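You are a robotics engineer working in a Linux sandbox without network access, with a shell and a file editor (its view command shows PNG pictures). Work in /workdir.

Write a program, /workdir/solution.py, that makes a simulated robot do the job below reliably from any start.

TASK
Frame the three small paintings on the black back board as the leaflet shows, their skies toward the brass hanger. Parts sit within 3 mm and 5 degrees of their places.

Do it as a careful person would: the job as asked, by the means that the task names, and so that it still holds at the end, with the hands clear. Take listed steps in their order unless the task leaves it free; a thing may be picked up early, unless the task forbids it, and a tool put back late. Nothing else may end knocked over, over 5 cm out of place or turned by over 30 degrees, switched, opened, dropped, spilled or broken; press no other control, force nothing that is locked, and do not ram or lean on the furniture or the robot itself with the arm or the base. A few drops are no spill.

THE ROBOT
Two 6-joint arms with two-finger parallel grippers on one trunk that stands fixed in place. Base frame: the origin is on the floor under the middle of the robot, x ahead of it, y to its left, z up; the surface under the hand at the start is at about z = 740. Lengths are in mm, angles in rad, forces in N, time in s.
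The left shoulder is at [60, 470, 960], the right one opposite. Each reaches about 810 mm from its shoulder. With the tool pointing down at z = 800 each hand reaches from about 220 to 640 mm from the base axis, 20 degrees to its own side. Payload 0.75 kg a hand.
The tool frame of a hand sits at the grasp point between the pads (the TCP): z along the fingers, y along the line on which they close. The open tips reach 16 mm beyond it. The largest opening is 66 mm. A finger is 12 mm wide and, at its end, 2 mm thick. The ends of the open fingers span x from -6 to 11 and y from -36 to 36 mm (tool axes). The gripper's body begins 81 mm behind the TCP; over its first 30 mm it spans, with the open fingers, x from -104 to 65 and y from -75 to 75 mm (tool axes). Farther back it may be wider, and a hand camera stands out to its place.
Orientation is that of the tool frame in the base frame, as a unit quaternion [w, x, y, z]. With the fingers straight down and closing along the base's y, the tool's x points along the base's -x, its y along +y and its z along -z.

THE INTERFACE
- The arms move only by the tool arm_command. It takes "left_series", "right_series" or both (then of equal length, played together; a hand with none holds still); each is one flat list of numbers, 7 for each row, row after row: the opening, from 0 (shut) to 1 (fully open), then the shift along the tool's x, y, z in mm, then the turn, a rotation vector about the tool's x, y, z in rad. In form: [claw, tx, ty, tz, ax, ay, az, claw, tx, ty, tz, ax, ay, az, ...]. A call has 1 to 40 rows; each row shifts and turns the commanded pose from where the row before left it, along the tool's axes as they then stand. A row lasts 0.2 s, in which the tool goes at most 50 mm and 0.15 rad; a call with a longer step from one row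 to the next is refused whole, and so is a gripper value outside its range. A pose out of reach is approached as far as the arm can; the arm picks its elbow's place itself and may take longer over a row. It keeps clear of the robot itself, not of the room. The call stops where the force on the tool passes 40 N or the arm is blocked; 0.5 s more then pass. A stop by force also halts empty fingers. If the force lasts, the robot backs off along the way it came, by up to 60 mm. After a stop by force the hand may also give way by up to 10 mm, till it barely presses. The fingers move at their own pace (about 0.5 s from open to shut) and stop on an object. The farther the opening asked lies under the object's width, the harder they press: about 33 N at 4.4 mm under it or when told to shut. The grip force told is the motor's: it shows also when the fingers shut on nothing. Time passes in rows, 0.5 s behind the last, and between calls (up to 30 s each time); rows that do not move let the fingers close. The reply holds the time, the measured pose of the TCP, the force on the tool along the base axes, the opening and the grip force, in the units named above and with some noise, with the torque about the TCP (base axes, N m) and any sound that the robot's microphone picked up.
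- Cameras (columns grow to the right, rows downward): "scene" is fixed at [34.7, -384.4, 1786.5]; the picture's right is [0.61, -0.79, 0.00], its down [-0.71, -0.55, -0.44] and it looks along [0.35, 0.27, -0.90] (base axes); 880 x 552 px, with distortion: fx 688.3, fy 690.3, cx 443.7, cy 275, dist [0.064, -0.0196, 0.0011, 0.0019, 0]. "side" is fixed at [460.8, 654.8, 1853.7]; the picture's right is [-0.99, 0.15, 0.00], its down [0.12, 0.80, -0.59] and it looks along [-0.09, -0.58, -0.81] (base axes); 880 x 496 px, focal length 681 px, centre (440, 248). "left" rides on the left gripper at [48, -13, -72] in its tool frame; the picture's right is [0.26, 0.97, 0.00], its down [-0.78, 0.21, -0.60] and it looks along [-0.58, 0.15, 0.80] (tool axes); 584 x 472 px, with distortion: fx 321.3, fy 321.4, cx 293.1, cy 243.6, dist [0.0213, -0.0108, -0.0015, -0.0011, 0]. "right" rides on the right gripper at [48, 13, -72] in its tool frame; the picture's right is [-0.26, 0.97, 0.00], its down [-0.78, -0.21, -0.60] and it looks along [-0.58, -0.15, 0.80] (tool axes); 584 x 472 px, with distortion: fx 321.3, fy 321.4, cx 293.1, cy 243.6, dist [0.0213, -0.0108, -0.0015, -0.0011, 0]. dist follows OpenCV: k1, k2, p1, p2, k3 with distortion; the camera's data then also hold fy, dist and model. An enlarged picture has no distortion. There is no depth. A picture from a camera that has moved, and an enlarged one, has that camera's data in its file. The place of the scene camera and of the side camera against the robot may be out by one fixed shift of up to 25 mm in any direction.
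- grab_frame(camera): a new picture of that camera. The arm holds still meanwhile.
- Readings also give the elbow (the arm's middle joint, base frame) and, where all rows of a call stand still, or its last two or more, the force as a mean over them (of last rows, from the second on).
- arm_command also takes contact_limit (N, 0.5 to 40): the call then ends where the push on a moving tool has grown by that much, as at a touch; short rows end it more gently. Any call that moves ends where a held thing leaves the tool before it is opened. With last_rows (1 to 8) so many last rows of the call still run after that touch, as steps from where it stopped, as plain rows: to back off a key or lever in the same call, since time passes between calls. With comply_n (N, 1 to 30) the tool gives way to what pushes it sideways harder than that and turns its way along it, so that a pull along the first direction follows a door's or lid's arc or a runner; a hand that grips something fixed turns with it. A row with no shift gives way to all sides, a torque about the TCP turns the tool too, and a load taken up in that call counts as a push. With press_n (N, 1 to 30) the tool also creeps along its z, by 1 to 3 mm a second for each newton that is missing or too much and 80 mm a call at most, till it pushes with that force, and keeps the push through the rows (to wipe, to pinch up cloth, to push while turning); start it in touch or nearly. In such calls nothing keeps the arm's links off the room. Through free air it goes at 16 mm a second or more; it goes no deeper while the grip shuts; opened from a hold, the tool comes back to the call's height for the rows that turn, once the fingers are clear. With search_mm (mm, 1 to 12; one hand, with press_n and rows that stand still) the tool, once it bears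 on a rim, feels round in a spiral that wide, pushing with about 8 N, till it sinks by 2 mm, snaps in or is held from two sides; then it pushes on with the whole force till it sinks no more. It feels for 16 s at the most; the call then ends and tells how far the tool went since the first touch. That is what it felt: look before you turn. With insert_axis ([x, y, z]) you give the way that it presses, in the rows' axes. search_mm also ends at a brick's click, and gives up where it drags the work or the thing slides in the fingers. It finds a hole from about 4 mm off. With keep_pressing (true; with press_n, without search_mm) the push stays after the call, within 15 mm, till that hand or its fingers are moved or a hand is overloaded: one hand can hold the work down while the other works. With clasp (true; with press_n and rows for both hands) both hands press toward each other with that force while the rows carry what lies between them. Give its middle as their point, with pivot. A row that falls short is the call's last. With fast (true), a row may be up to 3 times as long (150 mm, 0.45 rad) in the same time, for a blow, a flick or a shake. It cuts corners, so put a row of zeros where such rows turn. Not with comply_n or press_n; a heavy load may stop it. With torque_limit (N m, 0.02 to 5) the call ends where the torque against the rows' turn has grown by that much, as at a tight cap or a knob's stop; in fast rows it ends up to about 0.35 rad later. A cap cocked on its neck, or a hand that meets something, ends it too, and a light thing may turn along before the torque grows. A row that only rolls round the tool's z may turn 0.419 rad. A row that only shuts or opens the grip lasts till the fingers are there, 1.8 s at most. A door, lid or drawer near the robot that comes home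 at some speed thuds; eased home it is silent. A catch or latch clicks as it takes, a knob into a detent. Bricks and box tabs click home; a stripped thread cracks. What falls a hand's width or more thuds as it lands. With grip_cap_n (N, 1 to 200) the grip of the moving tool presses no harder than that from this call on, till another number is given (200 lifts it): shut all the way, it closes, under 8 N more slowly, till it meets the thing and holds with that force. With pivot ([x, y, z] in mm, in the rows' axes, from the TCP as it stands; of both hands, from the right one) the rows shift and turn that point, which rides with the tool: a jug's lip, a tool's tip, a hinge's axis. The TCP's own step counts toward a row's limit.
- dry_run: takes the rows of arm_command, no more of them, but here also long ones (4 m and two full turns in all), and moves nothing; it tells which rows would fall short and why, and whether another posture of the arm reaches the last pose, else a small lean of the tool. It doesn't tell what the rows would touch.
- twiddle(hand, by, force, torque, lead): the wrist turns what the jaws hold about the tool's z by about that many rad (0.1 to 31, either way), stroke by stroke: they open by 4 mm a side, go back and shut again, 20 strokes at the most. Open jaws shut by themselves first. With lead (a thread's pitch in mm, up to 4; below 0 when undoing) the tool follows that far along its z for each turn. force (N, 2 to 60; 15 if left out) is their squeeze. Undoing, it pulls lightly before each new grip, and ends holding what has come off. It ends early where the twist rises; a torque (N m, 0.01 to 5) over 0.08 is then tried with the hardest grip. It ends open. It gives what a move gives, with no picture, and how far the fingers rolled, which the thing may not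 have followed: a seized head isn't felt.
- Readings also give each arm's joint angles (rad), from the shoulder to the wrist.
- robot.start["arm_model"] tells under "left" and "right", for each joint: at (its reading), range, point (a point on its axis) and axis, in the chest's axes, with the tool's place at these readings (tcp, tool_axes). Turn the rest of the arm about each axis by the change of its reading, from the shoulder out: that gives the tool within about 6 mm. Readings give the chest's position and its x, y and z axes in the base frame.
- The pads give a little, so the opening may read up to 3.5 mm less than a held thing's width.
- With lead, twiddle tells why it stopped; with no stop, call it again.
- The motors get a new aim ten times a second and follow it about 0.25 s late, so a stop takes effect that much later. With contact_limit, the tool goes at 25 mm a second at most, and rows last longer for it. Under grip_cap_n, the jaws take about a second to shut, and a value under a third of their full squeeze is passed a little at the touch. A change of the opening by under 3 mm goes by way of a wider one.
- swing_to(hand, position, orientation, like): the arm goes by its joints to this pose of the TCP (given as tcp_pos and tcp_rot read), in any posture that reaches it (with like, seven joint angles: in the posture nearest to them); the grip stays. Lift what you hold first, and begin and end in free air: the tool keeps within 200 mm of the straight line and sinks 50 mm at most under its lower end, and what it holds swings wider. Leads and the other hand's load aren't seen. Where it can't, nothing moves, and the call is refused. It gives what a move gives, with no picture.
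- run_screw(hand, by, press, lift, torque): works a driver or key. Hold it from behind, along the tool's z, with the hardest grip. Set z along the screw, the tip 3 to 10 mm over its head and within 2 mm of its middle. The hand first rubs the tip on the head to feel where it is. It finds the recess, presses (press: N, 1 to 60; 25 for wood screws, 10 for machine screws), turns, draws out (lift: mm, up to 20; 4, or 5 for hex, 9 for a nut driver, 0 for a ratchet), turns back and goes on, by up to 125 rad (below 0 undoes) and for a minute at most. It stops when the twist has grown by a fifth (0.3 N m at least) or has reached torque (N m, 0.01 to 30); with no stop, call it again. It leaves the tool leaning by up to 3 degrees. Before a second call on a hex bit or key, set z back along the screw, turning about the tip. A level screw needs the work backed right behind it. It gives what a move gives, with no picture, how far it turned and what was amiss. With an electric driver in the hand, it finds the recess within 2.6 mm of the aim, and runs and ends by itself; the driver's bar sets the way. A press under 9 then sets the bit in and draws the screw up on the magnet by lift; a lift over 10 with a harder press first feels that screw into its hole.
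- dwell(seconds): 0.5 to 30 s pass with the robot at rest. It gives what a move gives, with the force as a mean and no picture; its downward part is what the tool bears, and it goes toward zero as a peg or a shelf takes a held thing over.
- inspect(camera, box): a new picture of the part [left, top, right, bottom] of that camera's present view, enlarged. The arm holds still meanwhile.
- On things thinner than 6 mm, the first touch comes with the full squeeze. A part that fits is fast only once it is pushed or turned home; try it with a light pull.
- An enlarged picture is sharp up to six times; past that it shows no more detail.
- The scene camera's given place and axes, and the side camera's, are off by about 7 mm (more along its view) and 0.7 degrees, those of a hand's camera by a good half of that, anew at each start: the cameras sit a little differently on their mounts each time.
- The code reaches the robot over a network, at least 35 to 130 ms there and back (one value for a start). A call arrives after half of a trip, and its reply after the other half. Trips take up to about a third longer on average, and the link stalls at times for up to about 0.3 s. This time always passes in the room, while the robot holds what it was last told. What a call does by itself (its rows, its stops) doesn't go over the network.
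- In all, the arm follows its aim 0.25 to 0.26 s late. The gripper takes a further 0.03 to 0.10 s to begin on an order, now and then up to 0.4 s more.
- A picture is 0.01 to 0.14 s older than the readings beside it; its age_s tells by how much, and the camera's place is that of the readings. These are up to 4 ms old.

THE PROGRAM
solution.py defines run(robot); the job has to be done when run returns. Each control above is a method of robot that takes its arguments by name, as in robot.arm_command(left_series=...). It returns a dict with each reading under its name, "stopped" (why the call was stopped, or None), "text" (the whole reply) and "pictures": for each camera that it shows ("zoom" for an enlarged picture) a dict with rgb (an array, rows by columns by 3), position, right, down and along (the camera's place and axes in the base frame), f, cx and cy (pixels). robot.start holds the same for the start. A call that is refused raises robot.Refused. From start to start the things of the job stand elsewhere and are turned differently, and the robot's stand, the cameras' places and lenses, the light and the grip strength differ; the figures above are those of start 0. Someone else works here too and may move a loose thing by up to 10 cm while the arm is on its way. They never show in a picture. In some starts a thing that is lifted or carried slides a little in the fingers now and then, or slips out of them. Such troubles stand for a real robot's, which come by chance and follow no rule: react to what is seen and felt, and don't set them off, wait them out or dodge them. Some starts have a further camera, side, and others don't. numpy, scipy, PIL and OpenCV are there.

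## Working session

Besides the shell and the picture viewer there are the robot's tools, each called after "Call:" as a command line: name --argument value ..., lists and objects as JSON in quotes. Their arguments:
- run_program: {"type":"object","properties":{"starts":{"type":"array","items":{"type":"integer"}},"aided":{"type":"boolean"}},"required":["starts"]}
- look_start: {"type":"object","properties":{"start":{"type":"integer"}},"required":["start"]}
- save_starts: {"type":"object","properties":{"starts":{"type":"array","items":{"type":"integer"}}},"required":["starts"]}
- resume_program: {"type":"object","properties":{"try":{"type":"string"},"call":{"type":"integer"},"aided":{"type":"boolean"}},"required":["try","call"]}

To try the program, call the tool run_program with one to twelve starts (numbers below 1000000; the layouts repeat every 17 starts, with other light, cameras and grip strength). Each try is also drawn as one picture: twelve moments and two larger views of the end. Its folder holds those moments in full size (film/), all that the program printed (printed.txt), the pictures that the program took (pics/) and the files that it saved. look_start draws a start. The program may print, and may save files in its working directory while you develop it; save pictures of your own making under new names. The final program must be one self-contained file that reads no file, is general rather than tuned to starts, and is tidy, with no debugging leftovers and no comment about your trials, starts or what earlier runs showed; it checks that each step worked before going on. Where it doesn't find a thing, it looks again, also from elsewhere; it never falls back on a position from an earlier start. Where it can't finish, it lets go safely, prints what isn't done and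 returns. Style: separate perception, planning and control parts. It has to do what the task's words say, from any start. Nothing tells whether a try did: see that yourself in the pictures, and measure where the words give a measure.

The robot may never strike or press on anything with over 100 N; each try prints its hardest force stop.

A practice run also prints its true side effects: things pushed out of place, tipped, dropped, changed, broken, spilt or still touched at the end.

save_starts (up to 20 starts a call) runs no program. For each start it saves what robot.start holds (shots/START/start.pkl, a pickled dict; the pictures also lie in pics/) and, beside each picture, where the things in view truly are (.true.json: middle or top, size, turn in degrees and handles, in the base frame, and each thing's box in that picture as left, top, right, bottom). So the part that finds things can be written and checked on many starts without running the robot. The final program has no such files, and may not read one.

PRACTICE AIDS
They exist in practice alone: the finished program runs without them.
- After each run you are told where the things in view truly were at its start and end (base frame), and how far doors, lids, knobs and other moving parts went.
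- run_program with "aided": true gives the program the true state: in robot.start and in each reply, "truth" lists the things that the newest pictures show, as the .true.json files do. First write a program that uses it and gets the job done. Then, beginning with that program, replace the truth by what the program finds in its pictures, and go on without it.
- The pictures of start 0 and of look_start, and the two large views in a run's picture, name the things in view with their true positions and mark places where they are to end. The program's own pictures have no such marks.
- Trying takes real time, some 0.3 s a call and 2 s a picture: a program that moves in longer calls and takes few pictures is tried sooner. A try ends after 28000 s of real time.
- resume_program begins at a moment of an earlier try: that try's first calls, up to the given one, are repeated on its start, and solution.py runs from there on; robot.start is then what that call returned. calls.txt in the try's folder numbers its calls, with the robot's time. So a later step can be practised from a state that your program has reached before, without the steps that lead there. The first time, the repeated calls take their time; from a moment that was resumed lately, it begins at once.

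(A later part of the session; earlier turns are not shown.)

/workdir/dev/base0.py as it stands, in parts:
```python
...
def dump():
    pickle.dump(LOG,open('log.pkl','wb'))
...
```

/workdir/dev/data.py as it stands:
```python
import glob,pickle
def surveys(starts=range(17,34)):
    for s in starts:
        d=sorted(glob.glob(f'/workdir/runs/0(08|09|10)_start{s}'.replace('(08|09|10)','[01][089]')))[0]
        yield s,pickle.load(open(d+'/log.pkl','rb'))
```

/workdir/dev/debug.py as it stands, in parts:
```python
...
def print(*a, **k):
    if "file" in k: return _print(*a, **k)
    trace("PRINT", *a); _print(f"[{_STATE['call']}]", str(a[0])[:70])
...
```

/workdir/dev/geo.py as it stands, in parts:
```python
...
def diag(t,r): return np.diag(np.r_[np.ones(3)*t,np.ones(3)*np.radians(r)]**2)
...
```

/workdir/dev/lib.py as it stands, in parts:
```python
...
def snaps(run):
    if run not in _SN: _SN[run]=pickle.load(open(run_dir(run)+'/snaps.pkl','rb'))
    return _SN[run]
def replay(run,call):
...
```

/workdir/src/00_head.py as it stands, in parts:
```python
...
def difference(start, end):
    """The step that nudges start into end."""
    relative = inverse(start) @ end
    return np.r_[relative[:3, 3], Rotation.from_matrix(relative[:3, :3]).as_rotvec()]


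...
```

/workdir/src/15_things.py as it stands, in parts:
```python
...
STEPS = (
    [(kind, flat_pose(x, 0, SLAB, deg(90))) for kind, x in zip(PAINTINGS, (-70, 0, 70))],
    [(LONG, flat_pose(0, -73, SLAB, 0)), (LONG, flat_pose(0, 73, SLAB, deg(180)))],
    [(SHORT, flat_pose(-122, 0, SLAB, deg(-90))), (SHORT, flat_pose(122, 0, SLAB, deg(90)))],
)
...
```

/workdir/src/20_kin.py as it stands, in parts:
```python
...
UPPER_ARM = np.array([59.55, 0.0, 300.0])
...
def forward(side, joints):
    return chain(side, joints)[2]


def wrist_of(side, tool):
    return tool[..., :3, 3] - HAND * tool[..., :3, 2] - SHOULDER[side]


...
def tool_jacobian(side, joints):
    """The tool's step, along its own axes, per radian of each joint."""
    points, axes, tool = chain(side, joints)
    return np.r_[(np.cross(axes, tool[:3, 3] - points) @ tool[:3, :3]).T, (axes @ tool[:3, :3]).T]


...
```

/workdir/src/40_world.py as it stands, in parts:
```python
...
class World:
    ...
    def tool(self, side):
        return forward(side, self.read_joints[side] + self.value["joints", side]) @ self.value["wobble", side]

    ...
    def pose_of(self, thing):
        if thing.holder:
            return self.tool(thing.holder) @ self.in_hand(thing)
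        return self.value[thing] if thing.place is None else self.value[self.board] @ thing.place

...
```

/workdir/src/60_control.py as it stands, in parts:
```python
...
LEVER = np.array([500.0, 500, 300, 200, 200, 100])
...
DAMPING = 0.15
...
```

```bash
cd /workdir; cat src/20_kin.py src/50_plan.py
```

```text
# ======================================================================================================
# Kinematics
# ======================================================================================================

SIDES = ("left", "right")
MIRROR = {"left": -1, "right": 1}
SHOULDER = {"left": np.array([60.0, 470.0, 960.0]), "right": np.array([60.0, -470.0, 960.0])}
UPPER_ARM = np.array([59.55, 0.0, 300.0])
FOREARM = 300.0
HAND = 199.75


def chain(side, joints):
    """The points and axes of the six joints, and the tool's pose."""
    sign = MIRROR[side]
    point, turn, points, axes = SHOULDER[side], np.eye(3), [], []
    links = ((0, 0, 0), UPPER_ARM, (0, 0, FOREARM), (0, 0, 0), (0, 0, 0), (0, 0, HAND))
    for angle, axis, link in zip(joints, "zyyzyz", links):
        points.append(point)
        axes.append(sign * turn[:, 2] if axis == "z" else turn[:, 1])
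        turn = turn @ rot(axis, sign * angle if axis == "z" else angle)
        point = point + turn @ link
    return np.array(points), np.array(axes), pose(point, turn)


def forward(side, joints):
    return chain(side, joints)[2]


def wrist_of(side, tool):
    return tool[..., :3, 3] - HAND * tool[..., :3, 2] - SHOULDER[side]


def joints_for(side, tool):
    """Joint angles for one pose or many, with the elbow up; stretched where a pose is out of reach."""
    sign, (x, y, z) = MIRROR[side], np.moveaxis(wrist_of(side, tool), -1, 0)
    upper, kink = np.linalg.norm(UPPER_ARM), np.arctan2(UPPER_ARM[0], UPPER_ARM[2])
    waist = np.arctan2(y, x)
    bend = np.arccos(np.clip((x * x + y * y + z * z - upper ** 2 - FOREARM ** 2) / (2 * upper * FOREARM), -1, 1))
    lift = np.arctan2(np.hypot(x, y), z) - np.arctan2(FOREARM * np.sin(bend), upper + FOREARM * np.cos(bend))
    rest = rot("y", -lift - bend) @ rot("z", -waist) @ tool[..., :3, :3]
    return np.stack([sign * waist, lift - kink, bend + kink, sign * np.arctan2(rest[..., 1, 2], rest[..., 0, 2]),
                     np.arccos(np.clip(rest[..., 2, 2], -1, 1)),
                     sign * np.arctan2(rest[..., 2, 1], -rest[..., 2, 0])], -1)


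def tool_jacobian(side, joints):
    """The tool's step, along its own axes, per radian of each joint."""
    points, axes, tool = chain(side, joints)
    return np.r_[(np.cross(axes, tool[:3, 3] - points) @ tool[:3, :3]).T, (axes @ tool[:3, :3]).T]


def sharpened(side, joints, tool):
    """Joint angles made more exact by the finer figures for the tool's pose."""
    weight = np.repeat((1 / 0.1, 1 / 0.001), 3)
    system = np.r_[weight[:, None] * tool_jacobian(side, joints), np.eye(6) / 0.002]
    miss = np.r_[weight * difference(forward(side, joints), tool), np.zeros(6)]
    return joints + np.linalg.lstsq(system, miss, rcond=None)[0]


def joints_in(reading, side):
    tool = pose(reading[side + "_tcp_pos"], Rotation.from_quat(np.roll(reading[side + "_tcp_rot"], -1)).as_matrix())
    return sharpened(side, np.delete(np.array(reading[side + "_joint angles"], float), 2), tool)


# ======================================================================================================
# Planning
# ======================================================================================================

REACH = 594.0
PLATFORM_FRONT, PLATFORM_TOP = 178.0, 822.0
FINGERS_DOWN = np.diag([-1.0, 1, -1])
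FINGER_END = np.array([(-2.4, 0, FINGER_TIP), (7.6, 0, FINGER_TIP)])
FINGER_FLANK = ((-10, 10, 6), (2, 10, 6), (14, 10, 6), (2, 14, -6))
FINGER_EDGE = ((-6, 3, 13), (11, 3, 13))
HAND_OUTLINE = np.array([(x, sign * y, z) for sign in (1, -1) for x, y, z in (
    (-108, 26, -81), (-108, 26, -130), (-35, 72, -81), (35, 72, -81), (68, 34, -60), (0, 50, -200))], float)
FINGER_OUTLINE = np.array([(x, sign * y, z) for sign in (1, -1) for x, y, z in (
    (-22, 57, -45), (22, 57, -45), (2, 36, FINGER_TIP))])
TIPPING_ANGLE = deg(54)
TRANSFER_COST = 3.0
DEAD_END = 3 * TRANSFER_COST


class Grasps:
    """Ways to take a thing across its width: tool poses in the thing's frame, and what each one costs."""

    def __init__(self, width, centres, offsets, tip_height, leans=(0, 10, 18, 25, 31)):
        self.width, self.tip_height = width, tip_height
        tools, costs = [], []
        signed = sorted({sign * lean for lean in leans for sign in (1, -1)})
        for centre, offset, lean, flip in itertools.product(centres, offsets, deg(signed), (0, np.pi)):
            turn = rot("z", flip) @ FINGERS_DOWN @ rot("y", lean)
            middle = turn @ (2.6, 0, 9.0)
            tools.append(centre @ pose((offset - middle[0], 0, tip_height - (FINGER_END @ turn[2]).min()), turn))
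            costs.append(2.0 * (lean / deg(30)) ** 2 + 0.4 * abs(lean) / deg(30) + 0.8 * (offset / max(offsets)) ** 2)
        self.tools, self.costs = np.array(tools), np.array(costs)


GRASPS = {kind: Grasps(54, [np.eye(4)], (-22, -11, 0, 11, 22), 4.5) for kind in PAINTINGS}
GRASPS[LONG] = Grasps(22, [np.eye(4)], (-44, -22, 0, 22, 44), 4.5, (0, 10, 18, 25))
GRASPS[SHORT] = Grasps(22, [np.eye(4)], (-30, -15, 0, 15, 30), 4.5, (0, 10, 18, 25))
GRASPS.update({kind: Grasps(2 * kind.half[1], [np.eye(4)], (-30, -15, 0, 15, 30), 10, (0, 10, 18, 25))
               for kind in LONG.rolled + SHORT.rolled})
GRASPS[BOARD] = Grasps(39.3, [place for _, place in STEPS[0]], (-24, 0, 24), 0.5, (0, 12, 22, 30))


def outline_of(kind, spacing=24.0):
    """Points around a kind's foot."""
    corners = corners_of(kind)
    sides = [np.linspace(a, b, int(np.ceil(np.linalg.norm(b - a) / spacing)), endpoint=False)
             for a, b in zip(corners, np.roll(corners, -1, 0))]
    if kind is BOARD:
        sides.append([(-14, kind.bounds[1], 0), (14, kind.bounds[1], 0)])
    return np.concatenate(sides)


def gap_between(kind, poses, other_kind, other_pose):
    """The distance between the feet of a kind at many poses and another at one pose; zero if they overlap."""
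    relative = inverse(other_pose) @ poses
    return np.minimum(box_distance(apply(relative, outline_of(kind)), other_kind.half).min(-1),
                      box_distance(apply(inverse(relative), outline_of(other_kind)), kind.half).min(-1))


def distance_between(start, end):
    return np.linalg.norm(end[..., :2, 3] - start[..., :2, 3], axis=-1)


def turn_between(start, end):
    return wrap(yaw_of(end) - yaw_of(start))


def blend(start, end, share):
    """Level poses part of the way from start to end."""
    place = start[..., :3, 3] + share * (end[..., :3, 3] - start[..., :3, 3])
    return pose(place, rot("z", yaw_of(start) + share * turn_between(start, end)))


def tipped(kind, share):
    """A kind's pose in its own frame when it is tipped over its +y edge by a share of the full angle."""
    edge = (0, kind.half[1], 0)
    return pose(edge, rot("x", -share * TIPPING_ANGLE)) @ inverse(pose(edge))


def within_reach(side, tool, reach=REACH - 6):
    """The pose, drawn level toward the shoulder as far as the arm needs."""
    wrist = wrist_of(side, tool)
    excess = 1 - np.sqrt(reach ** 2 - wrist[2] ** 2) / np.hypot(*wrist[:2])
    return pose(-max(excess, 0) * wrist * (1, 1, 0)) @ tool


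def clear_of_platform(points, margin):
    """Whether sets of points lie wholly before or above the platform on which the arms stand."""
    return ((points[..., 0] > PLATFORM_FRONT + 6 + margin) | (points[..., 2] > PLATFORM_TOP + 8)).all(-1)


def nearer_side(at):
    return "left" if at[1, 3] > 0 else "right"


def facing_away(side, point, lean, turn=0.0):
    """The axes of a tool at a point, with its camera toward the shoulder; a negative lean points it outward."""
    away = np.arctan2(*(np.asarray(point)[:2] - SHOULDER[side][:2])[::-1])
    return rot("z", away + turn) @ FINGERS_DOWN @ rot("y", lean)


def gaze(side, point, distance, lean=0.0, turn=0.0):
    """A tool pose from which the hand's camera sees a point of the table."""
    axes = facing_away(side, point, lean, turn)
    sight = CAMERA_MOUNT[side][:3, 3] + distance * rot("y", -deg(20))[:, 2]
    return within_reach(side, pose((point[0], point[1], TABLE) - axes @ sight, axes), 570)


def eased(count):
    return (1 - np.cos(np.pi * np.arange(1, count + 1) / count)) / 2


def path_between(side, start, end, pace=22.0):
    """Tool poses from start to end, with the wrist on a straight line and the hand turning about the vertical."""
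    turn = turn_between(*(tool @ pose(rotation=FINGERS_DOWN) for tool in (start, end)))
    wrists = [wrist_of(side, tool) + SHOULDER[side] for tool in (start, end)]
    length, paths = np.linalg.norm(wrists[1] - wrists[0]), []
    for angle in (turn, turn - np.copysign(2 * np.pi, turn)):
        rest = Rotation.from_matrix((rot("z", angle) @ start[:3, :3]).T @ end[:3, :3]).as_rotvec()
        shares = eased(int(np.ceil(max(length / pace, np.hypot(angle, np.linalg.norm(rest)) / 0.07, 1.5))))
        turns = rot("z", shares * angle) @ start[:3, :3] @ Rotation.from_rotvec(shares[:, None] * rest).as_matrix()
        paths.append(pose(wrists[0] + shares[:, None] * (wrists[1] - wrists[0]) + HAND * turns[:, :, 2], turns))
    return min(paths, key=lambda path: np.abs(np.diff(joints_for(side, np.r_[start[None], path])[:, 5])).max())


class Move:
    """With one hand and one grasp, bring a thing to a place on the board, or to a spot to lie or be tipped over.

    The grasp is the tool's pose in the thing's frame, and the width is what the fingers close on.
    A width of zero means that the shut fingers press on the thing and draw it along.
    """

    def __init__(self, cost, thing, side, grasp, width, place=None, spot=None, tip=False):
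        self.cost, self.thing, self.side, self.grasp, self.width = cost, thing, side, grasp, width
        self.place, self.spot, self.tip = place, spot, tip


def best_grasp(cost, thing, costs, **goal):
    """The move with the cheapest of the costs, which are given for each hand and grasp."""
    grasps, (side, index) = GRASPS[thing.kind], np.unravel_index(costs.argmin(), costs.shape)
    return Move(cost, thing, SIDES[side], grasps.tools[index], grasps.width, **goal)


def cheapest(moves):
    return min((move for move in moves if move and np.isfinite(move.cost)), key=lambda move: move.cost, default=None)


class Planner:
    """Chooses where the board is to lie, and which hand brings each part there in what way."""

    def __init__(self, world, table):
        self.world, self.table = world, table
        self.failures, self.blocked = [], []

    # ----- what a pose costs -----

    def crowding(self, points):
        """How far sets of points reach into unknown things or into the room left around the robot's platform."""
        platform = np.minimum(PLATFORM_FRONT + 8 - points[..., 0], PLATFORM_TOP + 30 - points[..., 2])
        return np.maximum(platform, self.table.intrusion(points)).max(-1)

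    def strain(self, side, tools, margin=0.0):
        """The cost of having the tool at these poses; inf where it can't be, with a margin for errors."""
        stretch = np.linalg.norm(wrist_of(side, tools), axis=-1) + margin
        cost = np.full(stretch.shape, np.inf)
        near = (stretch < REACH) & (stretch > 230)
        hand, joints = apply(tools[near], HAND_OUTLINE), joints_for(side, tools[near])
        crowding = self.crowding(hand)
        usable = (np.abs(joints[:, 3:] - (0, 1.2, 0)) < (1.3, 0.9, 2.85 - margin / 100)).all(1) & (crowding < 25)
        usable &= clear_of_platform(hand, margin) & clear_of_platform(apply(tools[near], FINGER_OUTLINE), margin)
        cost[near] = np.where(usable, (np.maximum(stretch[near] - 555, 0) / 36) ** 2 + crowding / 5, np.inf)
        return cost

    def strains(self, kind, poses, margin=0.0):
        """The strain for each pose of a thing, each hand and each grasp."""
        tools = poses[..., None, :, :] @ GRASPS[kind].tools
        return np.stack([self.strain(side, tools, margin) for side in SIDES], -2)

    @staticmethod
    def unwinding(kind, starts, ends):
        """For each pose, hand and grasp, inf if the wrist would meet its stop between a thing's start and end."""
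        rolls = [np.stack([joints_for(side, poses[..., None, :, :] @ GRASPS[kind].tools)[..., 5] for side in SIDES], -2)
                 for poses in (starts, ends)]
        return np.where(np.abs(rolls[1] - rolls[0]) > np.pi, np.inf, 0)

    @staticmethod
    def grasp_distances(kind, grasp):
        relative = inverse(grasp) @ GRASPS[kind].tools
        return np.linalg.norm(relative[:, :3, 3], axis=1) + 60 * Rotation.from_matrix(relative[:, :3, :3]).magnitude()

    def grasp_costs(self, thing):
        """What each hand and grasp costs on a thing; those that have failed, and their like, are dearer."""
        costs = np.tile(GRASPS[thing.kind].costs, (len(SIDES), 1))
        for move in self.failures:
            if move.thing is thing:
                costs[SIDES.index(move.side)] += 0.8 * np.exp(-self.grasp_distances(thing.kind, move.grasp) / 25)
        return costs

    def opening_around(self, thing, width):
        """The opening around a thing: narrower on the board, where other parts stand close by."""
        on_board = self.world.pose_of(thing)[2, 3] > TABLE + 5
        return min(width + (10 if on_board and width < 30 else 16), FULL_OPENING)

    def squeezed_in(self, thing, tools):
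        """Grasps shifted aside or up so that the open fingers get down between the neighbours, and what that costs.

        A finger's slanted flank just pushes a neighbour away, but its end would come to rest on it.
        """
        if thing is self.world.board:
            return tools, np.zeros(len(tools))
        grasps = GRASPS[thing.kind]
        half = self.opening_around(thing, grasps.width) / 2
        shifts = np.array([(0, share * (half - grasps.width / 2 - 3), z)
                           for z in (0, SLAB + 1.5 - grasps.tip_height) for share in (0, 0.5, -0.5, 1, -1)])
        shifted, costs = pose(shifts)[:, None] @ tools, np.abs(shifts[:, None]) @ (0, 0.15, 0.35)
        for outline, weight in ((FINGER_FLANK, 0.8), (FINGER_EDGE, 1.6)):
            points = apply(self.world.pose_of(thing) @ shifted,
                           [(x, sign * (half + y), z) for sign in (1, -1) for x, y, z in outline])
            costs = costs + weight * np.clip(self.world.heights(points, thing) - points[..., 2], 0, 3).max(-1)
        return shifted[costs.argmin(0), np.arange(len(tools))], costs.min(0)

    def pick_costs(self, thing):
        """The cost of taking a thing where it lies, for each hand and grasp. A held thing keeps its grasp."""
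        world, grasps = self.world, GRASPS[thing.kind]
        if thing.holder:
            cost = np.full((len(SIDES), len(grasps.costs)), np.inf)
            grasp = self.grasp_distances(thing.kind, inverse(world.in_hand(thing))).argmin()
            cost[SIDES.index(thing.holder), grasp] = 0
            return cost
        cost = self.grasp_costs(thing) + self.strains(thing.kind, world.pose_of(thing))
        return cost + self.squeezed_in(thing, grasps.tools)[1]

    def view_of(self, side, point):
        """A tool pose from which a hand sees a point of the table with its surroundings, or None."""
        views = np.array([gaze(side, point, 330, lean) for lean in (-0.2, 0.1, 0.4)])
        return next(iter(views[self.strain(side, views) < np.inf]), None)

    def route(self, side, start, end, load=np.zeros((0, 3))):
        """Tool poses from start to end; the hand turns where it and its load (points in its frame) have room."""
        wrists = [wrist_of(side, tool) + SHOULDER[side] for tool in (start, end)]
        routes = [path_between(side, start, end)]
        for x, share in itertools.product((300, 360, 420, 480), (0, 0.5, 1)):
            y = (1 - share) * wrists[0][1] + share * wrists[1][1]
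            stops = [within_reach(side, pose((x - wrist[0], y - wrist[1], 0)) @ tool)
                     for tool, wrist in zip((start, end), wrists)]
            routes.append(np.concatenate([path_between(side, a, b) for a, b in zip([start] + stops, stops + [end])]))
        points = np.r_[HAND_OUTLINE, load]
        points = np.concatenate([points + shift for shift in ((12, 12, 0), (12, -12, 0), (-12, 12, 0), (-12, -12, 0))])
        return min(routes, key=lambda path: len(path) + 5 * self.crowding(apply(path, points)).max()
                   + 1000 * max(np.abs(joints_for(side, path)[:, 5]).max() - 2.9, 0))

    # ----- the table and the board -----

    def neighbours(self, thing):
        return [other for other in self.world.things if other is not thing and other.loose]

    def open_places(self):
        """For each of the leaflet's steps, the kinds and places that are still empty."""
        steps = [[(kind, place) for kind, place in step if not any(place is part.place for part in self.world.seated)]
                 for step in STEPS]
        return [step for step in steps if step]

    def places_for(self, kind):
        return [place for step in self.open_places() for wanted, place in step if wanted is kind]

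    def spots(self, kind, spacing, turns):
        """Level poses at which a kind lies wholly on the free table."""
        x, y, yaw = np.meshgrid(np.arange(240, 640, spacing), np.arange(-560, 400, spacing),
                                np.arange(turns) * 2 * np.pi / turns)
        poses = flat_pose(x.ravel(), y.ravel(), TABLE, yaw.ravel())
        return poses[self.table.room(apply(poses, outline_of(kind))).min(-1) > (10 if kind is BOARD else 22)]

    def meets(self, thing, ends, other):
        """Whether a thing, slid to each of these poses, would run into another one or end close to it."""
        start, at = self.world.pose_of(thing), self.world.pose_of(other)
        gaps = [gap_between(thing.kind, blend(start, ends, share), other.kind, at) for share in np.linspace(0.2, 1, 5)]
        return (np.min(gaps, 0) < 8) | (gaps[-1] < 16)

    def handover_cost(self, kind, boards):
        """For each pose of the board, the cost of the best spot beside it that both hands reach."""
        spots = self.spots(kind, 25, 16)
        spots = spots[(np.abs(spots[:, 1, 3]) < 200) & (yaw_of(spots) > -0.1) & (yaw_of(spots) < 3)]
        costs = (self.strains(kind, spots, 6) + GRASPS[kind].costs).min(-1).sum(-1)
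        best = np.full(len(boards), np.inf)
        for index in np.argsort(costs)[:min(np.isfinite(costs).sum(), 400)]:
            unsettled = np.flatnonzero(np.isinf(best))
            best[unsettled[gap_between(BOARD, boards[unsettled], kind, spots[index]) > 30]] = costs[index]
        return best

    def fetch_cost(self, part, put, handover):
        """The cost of bringing a part to a place, in one go or by way of the table, for each pose of the board."""
        pick = self.pick_costs(part)
        first = pick.min(-1)
        if np.isinf(first.min()):
            first[SIDES.index(nearer_side(self.world.pose_of(part)))] = TRANSFER_COST
        first = np.minimum(first, first.min() + handover[:, None])
        relayed = TRANSFER_COST + 1 + (first + (put + GRASPS[part.kind].costs).min(-1)).min(-1)
        return np.minimum((pick + put).min((-1, -2)), relayed)

    def job_cost(self, boards, margin):
        """For each pose of the board, the cost of bringing all missing parts."""
        total = np.zeros(len(boards))
        for kind in filter(self.places_for, (*PAINTINGS, LONG, SHORT)):
            puts = [self.strains(kind, boards @ place, margin) for place in self.places_for(kind)]
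            handover = np.minimum(self.handover_cost(kind, boards), 4 * TRANSFER_COST)
            parts = [part for part in self.world.parts if part.kind is kind and part.place is None]
            total += np.min([sum(self.fetch_cost(part, put, handover) if part.known else put.min((-1, -2))
                                 for part, put in zip(order, puts)) for order in itertools.permutations(parts)], 0)
        return total

    def board_move(self, forced=False):
        """The drag that makes the rest of the job cheapest; None if the board lies well enough and none is forced."""
        world, board = self.world, self.world.board
        start, ends = world.pose_of(board), self.spots(BOARD, 20, 24)
        ends = ends[(distance_between(start, ends) < 260) & (np.abs(turn_between(start, ends)) < deg(100))]
        drags = self.strains(BOARD, start) + self.grasp_costs(board) + self.strains(BOARD, ends, 4)
        drags += self.strains(BOARD, blend(start, ends, 0.5)) / 9 + self.unwinding(BOARD, start, ends)
        cost = TRANSFER_COST + 0.6 * drags.min((-1, -2))
        cost += distance_between(start, ends) / 150 + np.abs(turn_between(start, ends)) / deg(90)
        for part in self.neighbours(board):
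            cost += (TRANSFER_COST + 1) * self.meets(board, ends, part)
        usable = np.flatnonzero((cost < 18) & (distance_between(start, ends) > 15))
        if len(usable) == 0:
            return None
        cost = cost[usable] + self.job_cost(ends[usable], 8)
        if not cost.min() < (np.inf if forced else self.job_cost(start[None], 0)[0]):
            return None
        best = usable[cost.argmin()]
        move = best_grasp(cost.min(), board, drags[best], spot=ends[best])
        for part in world.seated:
            if part.kind in PAINTINGS and abs(part.place[0, 3] - move.grasp[0, 3]) < 1:
                move.grasp, move.width = raised(move.grasp, 4), GRASPS[part.kind].width
        return move

    # ----- the parts -----

    def is_free(self, part, kind, spots, board):
        """Whether a kind at each spot keeps clear of a part's neighbours, and of the board on its way to a pose."""
        world = self.world
        taken = [(other.kind, world.pose_of(other)) for other in self.neighbours(part)] + self.blocked
        taken += [(BOARD, blend(world.pose_of(world.board), board, share)) for share in (0.33, 0.67, 1)]
        return np.min([gap_between(kind, spots, *other) for other in taken], 0) > 24

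    def tipping_costs(self, part):
        """Spots for tipping a rolled moulding over, and what that costs there with each hand and grasp.

        The slanted hand needs a strip of free table beside the moulding, about as long as a short one.
        """
        kind, board, spots = part.kind, self.world.pose_of(self.world.board), self.spots(part.kind, 25, 16)
        for strip, shift in ((kind, 0), (SHORT, 40), (SHORT, 80), (SHORT, 125)):
            beside = spots @ pose((0, shift, 0))
            on_table = self.table.room(apply(beside, outline_of(strip))).min(-1) > 20
            spots = spots[on_table & self.is_free(part, strip, beside, board)]
        tilted = spots @ tipped(kind, 1)
        stages = (spots, spots @ tipped(kind, 0.5), tilted, raised(tilted @ pose((0, 0, 50)), 70))
        leaning = np.abs(GRASPS[kind].tools[:, 2, 0]) > np.sin(deg(11))
        costs = sum(self.strains(kind, stage, 10) for stage in stages) + self.unwinding(kind, spots, tilted)
        return spots, costs + np.where(leaning, np.inf, 0)

    def roll_back(self, part):
        """The move that tips a rolled moulding a quarter turn toward upright."""
        spots, costs = self.tipping_costs(part)
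        return self.nearest(part, spots, self.pick_costs(part) + costs, TRANSFER_COST, tip=True)

    def lay_aside(self, part, board, dead_end=np.inf):
        """The move to a free spot from which the part can best go on: to its place on a board at this pose, or
        to be tipped over. A spot from which it can't in one move costs as much more as the dead end says.
        """
        kind, spots = part.kind, self.spots(part.kind, 25, 16)
        spots = spots[self.is_free(part, kind, spots, board)]
        there = self.strains(kind, spots, 6)
        if kind is kind.upright:
            put = np.min([self.strains(kind, board @ place) for place in self.places_for(kind)], 0)
        else:
            put = self.tipping_costs(part)[1].min(0, initial=np.inf)
        onward = (there + GRASPS[kind].costs + np.minimum(put, dead_end)).min((-1, -2), keepdims=True)
        return self.nearest(part, spots, self.pick_costs(part) + there + onward, 2 * TRANSFER_COST)

    def nearest(self, part, spots, costs, base, tip=False):
        """The cheapest move to a spot, given the costs for each spot, hand and grasp; a short way is preferred."""
        at = self.world.pose_of(part)
        cost = costs.min((-1, -2)) + distance_between(at, spots) / 500 + np.abs(turn_between(at, spots)) / 8
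        if cost.min(initial=np.inf) < np.inf:
            return best_grasp(base + cost.min(), part, costs[cost.argmin()], spot=spots[cost.argmin()], tip=tip)
        return None

    def pull(self, part):
        """The move that draws a part, which can't be taken where it lies, toward a shoulder or off the platform.

        The hand leans the way it goes. The fingers press near the part's leading end, so that it follows them,
        and well behind its leading side, so that it does not tip. One pull may not be enough.
        """
        at, half = self.world.pose_of(part), part.kind.half
        side = nearer_side(at)
        inward = np.arctan2(*(SHOULDER[side] - at[:3, 3])[1::-1])
        heading, roll = (0.0, 0.0) if at[0, 3] < PLATFORM_FRONT + 150 else (inward, np.pi)
        way = rot("z", heading - yaw_of(at))[:2, 0]
        touch = apply(at, (*np.clip(way * (90, half[1] - 17), -0.45 * half, 0.45 * half), part.kind.height))
        for lean in deg(np.arange(15, 43, 2.5)):
            axes = rot("z", heading) @ FINGERS_DOWN @ rot("y", lean) @ rot("z", roll)
            tool = pose(touch - axes @ FINGER_END[(FINGER_END @ axes[2]).argmin()], axes)
            if self.strain(side, tool[None], 12)[0] < 2:
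                break
        else:
            return None
        lengths, veers = (grid.ravel() for grid in np.meshgrid(np.arange(30, 171, 20), deg(np.arange(-60, 61, 15))))
        shifts = pose(lengths[:, None] * rot("z", heading + veers)[..., 0])
        ends = shifts @ flattened(at, TABLE)
        cost = (self.strains(part.kind, ends, 20) + GRASPS[part.kind].costs).min((-1, -2))
        cost = np.minimum(cost, 2 * DEAD_END - lengths * np.cos(veers) / 20)
        cost += self.strain(side, shifts @ tool) + np.abs(lengths - 70) / 100
        cost += np.maximum(15 - self.table.room(apply(ends, outline_of(part.kind))).min(-1), 0)
        for other in self.neighbours(part):
            cost += 4 * self.meets(part, ends, other)
        best = cost.argmin()
        return cheapest([Move(3 * TRANSFER_COST + cost[best], part, side, inverse(at) @ tool, 0, spot=ends[best])])

    def part_move(self, parts):
        """The cheapest move of one of these parts toward a place of the leaflet's present step, or None."""
        world = self.world
        board, moves = world.pose_of(world.board), []
        for part, (kind, place) in itertools.product(parts, self.open_places()[0]):
            if part.kind is kind:
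                direct = TRANSFER_COST + self.pick_costs(part) + self.strains(kind, board @ place)
                direct -= TRANSFER_COST * (world.misfit(part, place) < 40)
                moves.append(best_grasp(direct.min(), part, direct, place=place))
        if all(move.cost > 2 * TRANSFER_COST for move in moves):
            for part in parts:
                moves.append(self.lay_aside(part, board) if self.pick_costs(part).min() < np.inf else self.pull(part))
        return cheapest(moves)

    def leaflet_move(self):
        """The next move of the leaflet's present step; it may be one that brings the board to a better pose."""
        world = self.world
        due = [part for part in world.parts if part.loose and part.kind in dict(self.open_places()[0])]
        if not due:
            return None
        move = None if world.seated else self.board_move()
        move = move or self.part_move(due)
        if not move and any(self.pick_costs(part).min() < np.inf for part in due):
            move = self.board_move(forced=True)
        if move and move.thing is world.board:
            in_the_way = [part for part in self.neighbours(world.board) if self.meets(world.board, move.spot, part)]
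            return next(filter(None, (self.lay_aside(part, move.spot, DEAD_END) for part in in_the_way)), move)
        return move

    def options(self):
        """Moves, or None in their stead, by urgency. Parts that have fallen come first, from the top down."""
        world = self.world
        for part in sorted(filter(world.perched, world.parts), key=lambda part: -world.pose_of(part)[2, 3]):
            yield self.part_move([part]) or self.lay_aside(part, world.pose_of(world.board), DEAD_END)
        rolled = [part for part in world.parts if part.loose and part.kind is not part.kind.upright]
        yield from map(self.roll_back, rolled)
        yield self.leaflet_move()
        yield self.part_move(rolled)

    def next_move(self):
        """What to do next, or None if nothing helps."""
        return next(filter(None, self.options()), None)
```

```bash
cd /workdir/dev; cat > q1.py <<'EOF'
from lib import *
sn=snaps('041_start94')
for c in (433,439,442,451,485):
    s=sn[c]; e,w,p=replay('041_start94',c)
    q=s['joints']['right']; 
    kink=np.arctan2(UPPER_ARM[0],UPPER_ARM[2])
    print(c,q,'bend',q[2]-kink,'stretch read',np.linalg.norm(wrist_of('right',forward('right',q))).round(1),'true',np.linalg.norm(wrist_of('right',w.tool('right'))).round(1),'err',w.value['joints','right']*1000)
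print(np.linalg.norm(UPPER_ARM)+300)
for b in (0.1,0.2,0.3,0.35,0.4,0.45,0.5,0.6,0.7,0.8): print(b,np.sqrt(305.85**2+300**2+2*305.85*300*np.cos(b)).round(1))
EOF
python3 q1.py
```

```text
433 [0.49 0.43 2.2  0.99 0.45 1.28] bend 2.002678632500531 stretch read 326.7 true 328.5 err [ 29.95  11.18  -5.72 -84.96  30.2  -34.84]
439 [ 0.97  0.91  0.91 -0.33  1.15 -1.87] bend 0.710512011555728 stretch read 568.0 true 568.6 err [ 29.95  11.18  -5.72 -84.96  30.2  -34.84]
442 [ 0.99  1.18  0.51 -0.32  1.26 -1.89] bend 0.31292192803165614 stretch read 598.5 true 598.7 err [ 29.64  10.93  -5.42 -84.6   30.12 -35.37]
451 [ 1.    1.18  0.54 -0.31  1.25 -1.87] bend 0.33915210172851135 stretch read 597.2 true 596.9 err [ 29.42  11.2   -6.1  -84.4   30.56 -35.8 ]
485 [ 1.07  0.83  1.14 -0.11  0.75 -2.69] bend 0.9428078466374341 stretch read 539.8 true 540.6 err [ 29.27  11.13  -6.01 -84.24  30.64 -36.14]
605.8532368636958
0.1 605.1
0.2 602.8
0.3 599.0
0.35 596.6
0.4 593.8
0.45 590.6
0.5 587.0
0.6 578.8
0.7 569.1
0.8 558.0
```

```bash
cd /workdir/dev; ls ../runs | tr '\n' ' ' | sed 's/_start/:/g' | cut -c1-1500; echo; cat > q2.py <<'EOF'
from lib import *
import re,os
rows=[]
for d in sorted(glob.glob('/workdir/runs/0[234]*')):
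    run=os.path.basename(d)
    if int(run[:3])<28 or not os.path.exists(d+'/snaps.pkl'): continue
    try: sn=pickle.load(open(d+'/snaps.pkl','rb'))
    except Exception: continue
    side=None
    for l in open(d+'/log.txt'):
        m=re.match(r'\[(\d+)\] MOVE (.*?) (left|right) ',l)
        if m: side=m.group(3); what=m.group(2); continue
        m=re.match(r'\[(\d+)\]\s+creep (\w+) (\d+) z ([\d.]+) (.*)',l)
        if not m: continue
        c=int(m.group(1)); h=np.array([[float(v) for v in re.split('[,/]',x)] for x in m.group(5).split()])
        if len(h)<3: continue
        cs=[k for k in sn if k>=c and k<c+4 and sn[k]['name']==side]
        if not cs: continue
        q=sn[min(cs)]['joints'][side]; st=np.linalg.norm(wrist_of(side,forward(side,q)))
        dz=np.diff(h[:,2]); rows.append((st,dz.max(),-dz.min(),np.abs(np.diff(h[:,:2],axis=0)).max(),len(h),run,c,what))
pickle.dump(rows,open('q2.pkl','wb'))
R=np.array([r[:5] for r in rows])
for lo,hi in zip([0,450,520,550,565,575,580,585,590,594,597],[450,520,550,565,575,580,585,590,594,597,610]):
    k=(R[:,0]>=lo)&(R[:,0]<hi)
    if k.any(): print(lo,hi,k.sum(),'up',np.percentile(R[k,1],[50,90,100]),'down',np.percentile(R[k,2],[50,90,100]),'side',np.percentile(R[k,3],[50,90,100]),'n',R[k,4].mean().round())
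for r in sorted(rows,key=lambda r:-r[1])[:15]: print(np.round(r[:5],1),*r[5:])
EOF
python3 q2.py
```

```text
002:13 003:0 004:0 005:0 006:0 007:0 007:12 007:15 008:17 009:18 009:19 009:20 009:21 009:22 009:23 009:24 009:25 009:26 009:27 009:28 009:29 010:30 010:31 010:32 010:33 011:17 012:17 013:17 014:17 015:17 016:18 017:18 018:18 019:17 020:17 021:19 021:31 022:19 022:31 023:34 023:35 023:36 023:37 024:38 024:39 024:40 024:41 024:53 025:17 026:42 027:43 027:46 028:44 028:45 028:47 028:48 028:49 028:50 029:59 029:60 029:63 029:66 029:67 029:70 030:51 030:52 030:54 030:55 030:56 030:57 030:58 030:61 031:62 031:64 031:65 031:68 031:69 031:71 031:72 031:73 031:74 031:75 031:76 031:77 032:63 032:66 032:75 033:63 034:63 035:19 035:27 035:31 035:63 036:19 036:36 036:63 037:78 037:79 037:80 037:81 037:82 037:83 037:84 037:85 037:86 037:87 037:88 037:89 038:86 039:80 039:86 039:87 040:100 040:101 040:90 040:91 040:92 040:93 040:94 040:95 040:96 040:97 040:98 040:99 041:94 

0 450 226 up [-0.7  0.   0.3] down [3.4 4.2 6.2] side [1.7 2.6 7.1] n 11.0
450 520 270 up [-0.4  0.   1.3] down [3.5 4.5 7.7] side [1.8 2.7 5.2] n 10.0
520 550 121 up [-0.3  0.1  0.6] down [3.9 5.2 7.5] side [1.9 3.  6.1] n 10.0
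550 565 168 up [-0.2   0.23  1.4 ] down [3.7 5.1 7.9] side [1.8 2.8 5.9] n 10.0
565 575 131 up [-0.2  0.3  2.3] down [4.1 5.4 9.6] side [ 1.8  3.1 17.1] n 9.0
575 580 45 up [-0.2  0.3  1.5] down [4.3  5.76 6.5 ] side [1.9  2.96 5.4 ] n 9.0
580 585 29 up [0.   1.48 3.5 ] down [4.6 5.9 6.1] side [2.2  3.24 3.9 ] n 10.0
585 590 29 up [-0.1  0.9  4.3] down [4.   5.98 7.8 ] side [1.7  3.16 3.8 ] n 9.0
590 594 30 up [0.   2.21 6.  ] down [ 4.7   7.66 11.4 ] side [2.1  3.56 4.9 ] n 9.0
594 597 5 up [0.1  4.32 6.4 ] down [4.4  8.06 8.9 ] side [1.8  3.38 3.7 ] n 12.0
597 610 6 up [2.45 5.35 6.8 ] down [ 5.05 11.2  14.4 ] side [2.  3.9 5.3] n 8.0
[597.2   6.8  14.4   5.3   9. ] 041_start94 450 short moulding
[595.3   6.4   8.9   2.9  15. ] 029_start60 559 short moulding
[590.2   6.    8.6   4.9   7. ] 028_start44 166 lake painting
[591.8   5.3  11.4   4.5  15. ] 039_start87 419 short moulding
[586.6   4.3   5.8   2.6  10. ] 031_start74 286 long moulding
[593.7   4.1   7.6   3.    9. ] 030_start61 543 short moulding
[599.3   3.9   8.    1.6  10. ] 028_start44 211 lake painting
[588.    3.7   6.3   2.7  13. ] 031_start71 286 long moulding
[584.7   3.5   4.6   3.4  13. ] 031_start65 587 short moulding
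[597.1   3.2   4.8   2.4   9. ] 035_start27 672 short moulding
[587.4   2.9   0.8   3.1   6. ] 028_start44 188 lake painting
[582.6   2.4   5.8   3.2  16. ] 031_start65 603 short moulding
[572.    2.3   3.9   4.3  23. ] 031_start77 370 long moulding
[592.6   2.    4.6   2.6  14. ] 032_start75 225 field painting
[580.4   1.8   5.4   2.   11. ] 038_start86 139 field painting
```

```bash
cd /workdir/dev; cat > q3.py <<'EOF'
from lib import *
e,w,p=replay('041_start94',442)
side='right'; q=w.read_joints[side]; tool=w.tool(side)
print(tool)
def step(shift,turn,D=DAMPING,W=100.):
    back, weights = tool[:3, :3].T, np.repeat((3.0, W), 3)
    slope = tool_jacobian(side, q + w.value["joints", side])
    s=np.linalg.lstsq(np.r_[weights[:, None] * slope, np.diag(D * LEVER)], np.r_[weights * np.r_[back @ shift, back @ turn], np.zeros(6)], rcond=None)[0]
    m=slope@s; return (1000*s).round(1), tool[:3,:3]@m[:3], 1000*tool[:3,:3]@m[3:]
for sh,tu in (((0,0,-1),(0,0,0)),((.62,.79,0),(0,0,0)),((.79,-.62,0),(0,0,0)),((0,0,0),(0.02,0,0)),((0,0,0),(0,0.02,0)),((0,0,0),(0,0,0.02))):
    print(sh,tu,*step(np.array(sh),np.array(tu)))
part=[t for t in w.things if t.holder][0]
goal=w.pose_of(w.board)@STEPS[2][0][1]; goal2=w.pose_of(w.board)@STEPS[2][1][1]
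for g in (goal,goal2): print(difference(w.pose_of(part),g)*[1,1,1,57.3,57.3,57.3])
EOF
python3 q3.py
```

```text
[[  0.91  -0.11   0.41 452.52]
 [ -0.1   -0.99  -0.05  30.52]
 [  0.41   0.01  -0.91 795.87]
 [  0.     0.     0.     1.  ]]
(0, 0, -1) (0, 0, 0) [-0.   1.2  0.9 -0.1 -2.   0.8] [-0. -0. -1.] [0.08 0.06 0.05]
(0.62, 0.79, 0) (0, 0, 0) [-0.3  1.8 -3.3 -0.  -2.9 -0.8] [0.61 0.77 0.  ] [ 3.29 -1.99  1.56]
(0.79, -0.62, 0) (0, 0, 0) [-1.6 -0.2  0.3 -0.1 -0.2 -1.3] [ 0.79 -0.62 -0.  ] [-0.53 -0.01 -0.27]
(0, 0, 0) (0.02, 0, 0) [-2.5 -4.6  7.6  8.  -6.3  4.6] [ 0.04  0.06 -0.  ] [ 8.62  5.34 -5.27]
(0, 0, 0) (0, 0.02, 0) [ -4.6   1.1  -6.1  16.8   3.6 -11.5] [-0.03 -0.03 -0.  ] [ 5.34 13.79  2.45]
(0, 0, 0) (0, 0, 0.02) [ -0.7  -2.2   4.    2.3  -3.2 -18.5] [ 0.02  0.03 -0.  ] [-5.27  2.45 17.06]
[  1.35   5.14 -24.1    0.01  -0.3   -0.2 ]
[  2.22 249.14 -24.05  -0.47  -0.02 179.81]
```

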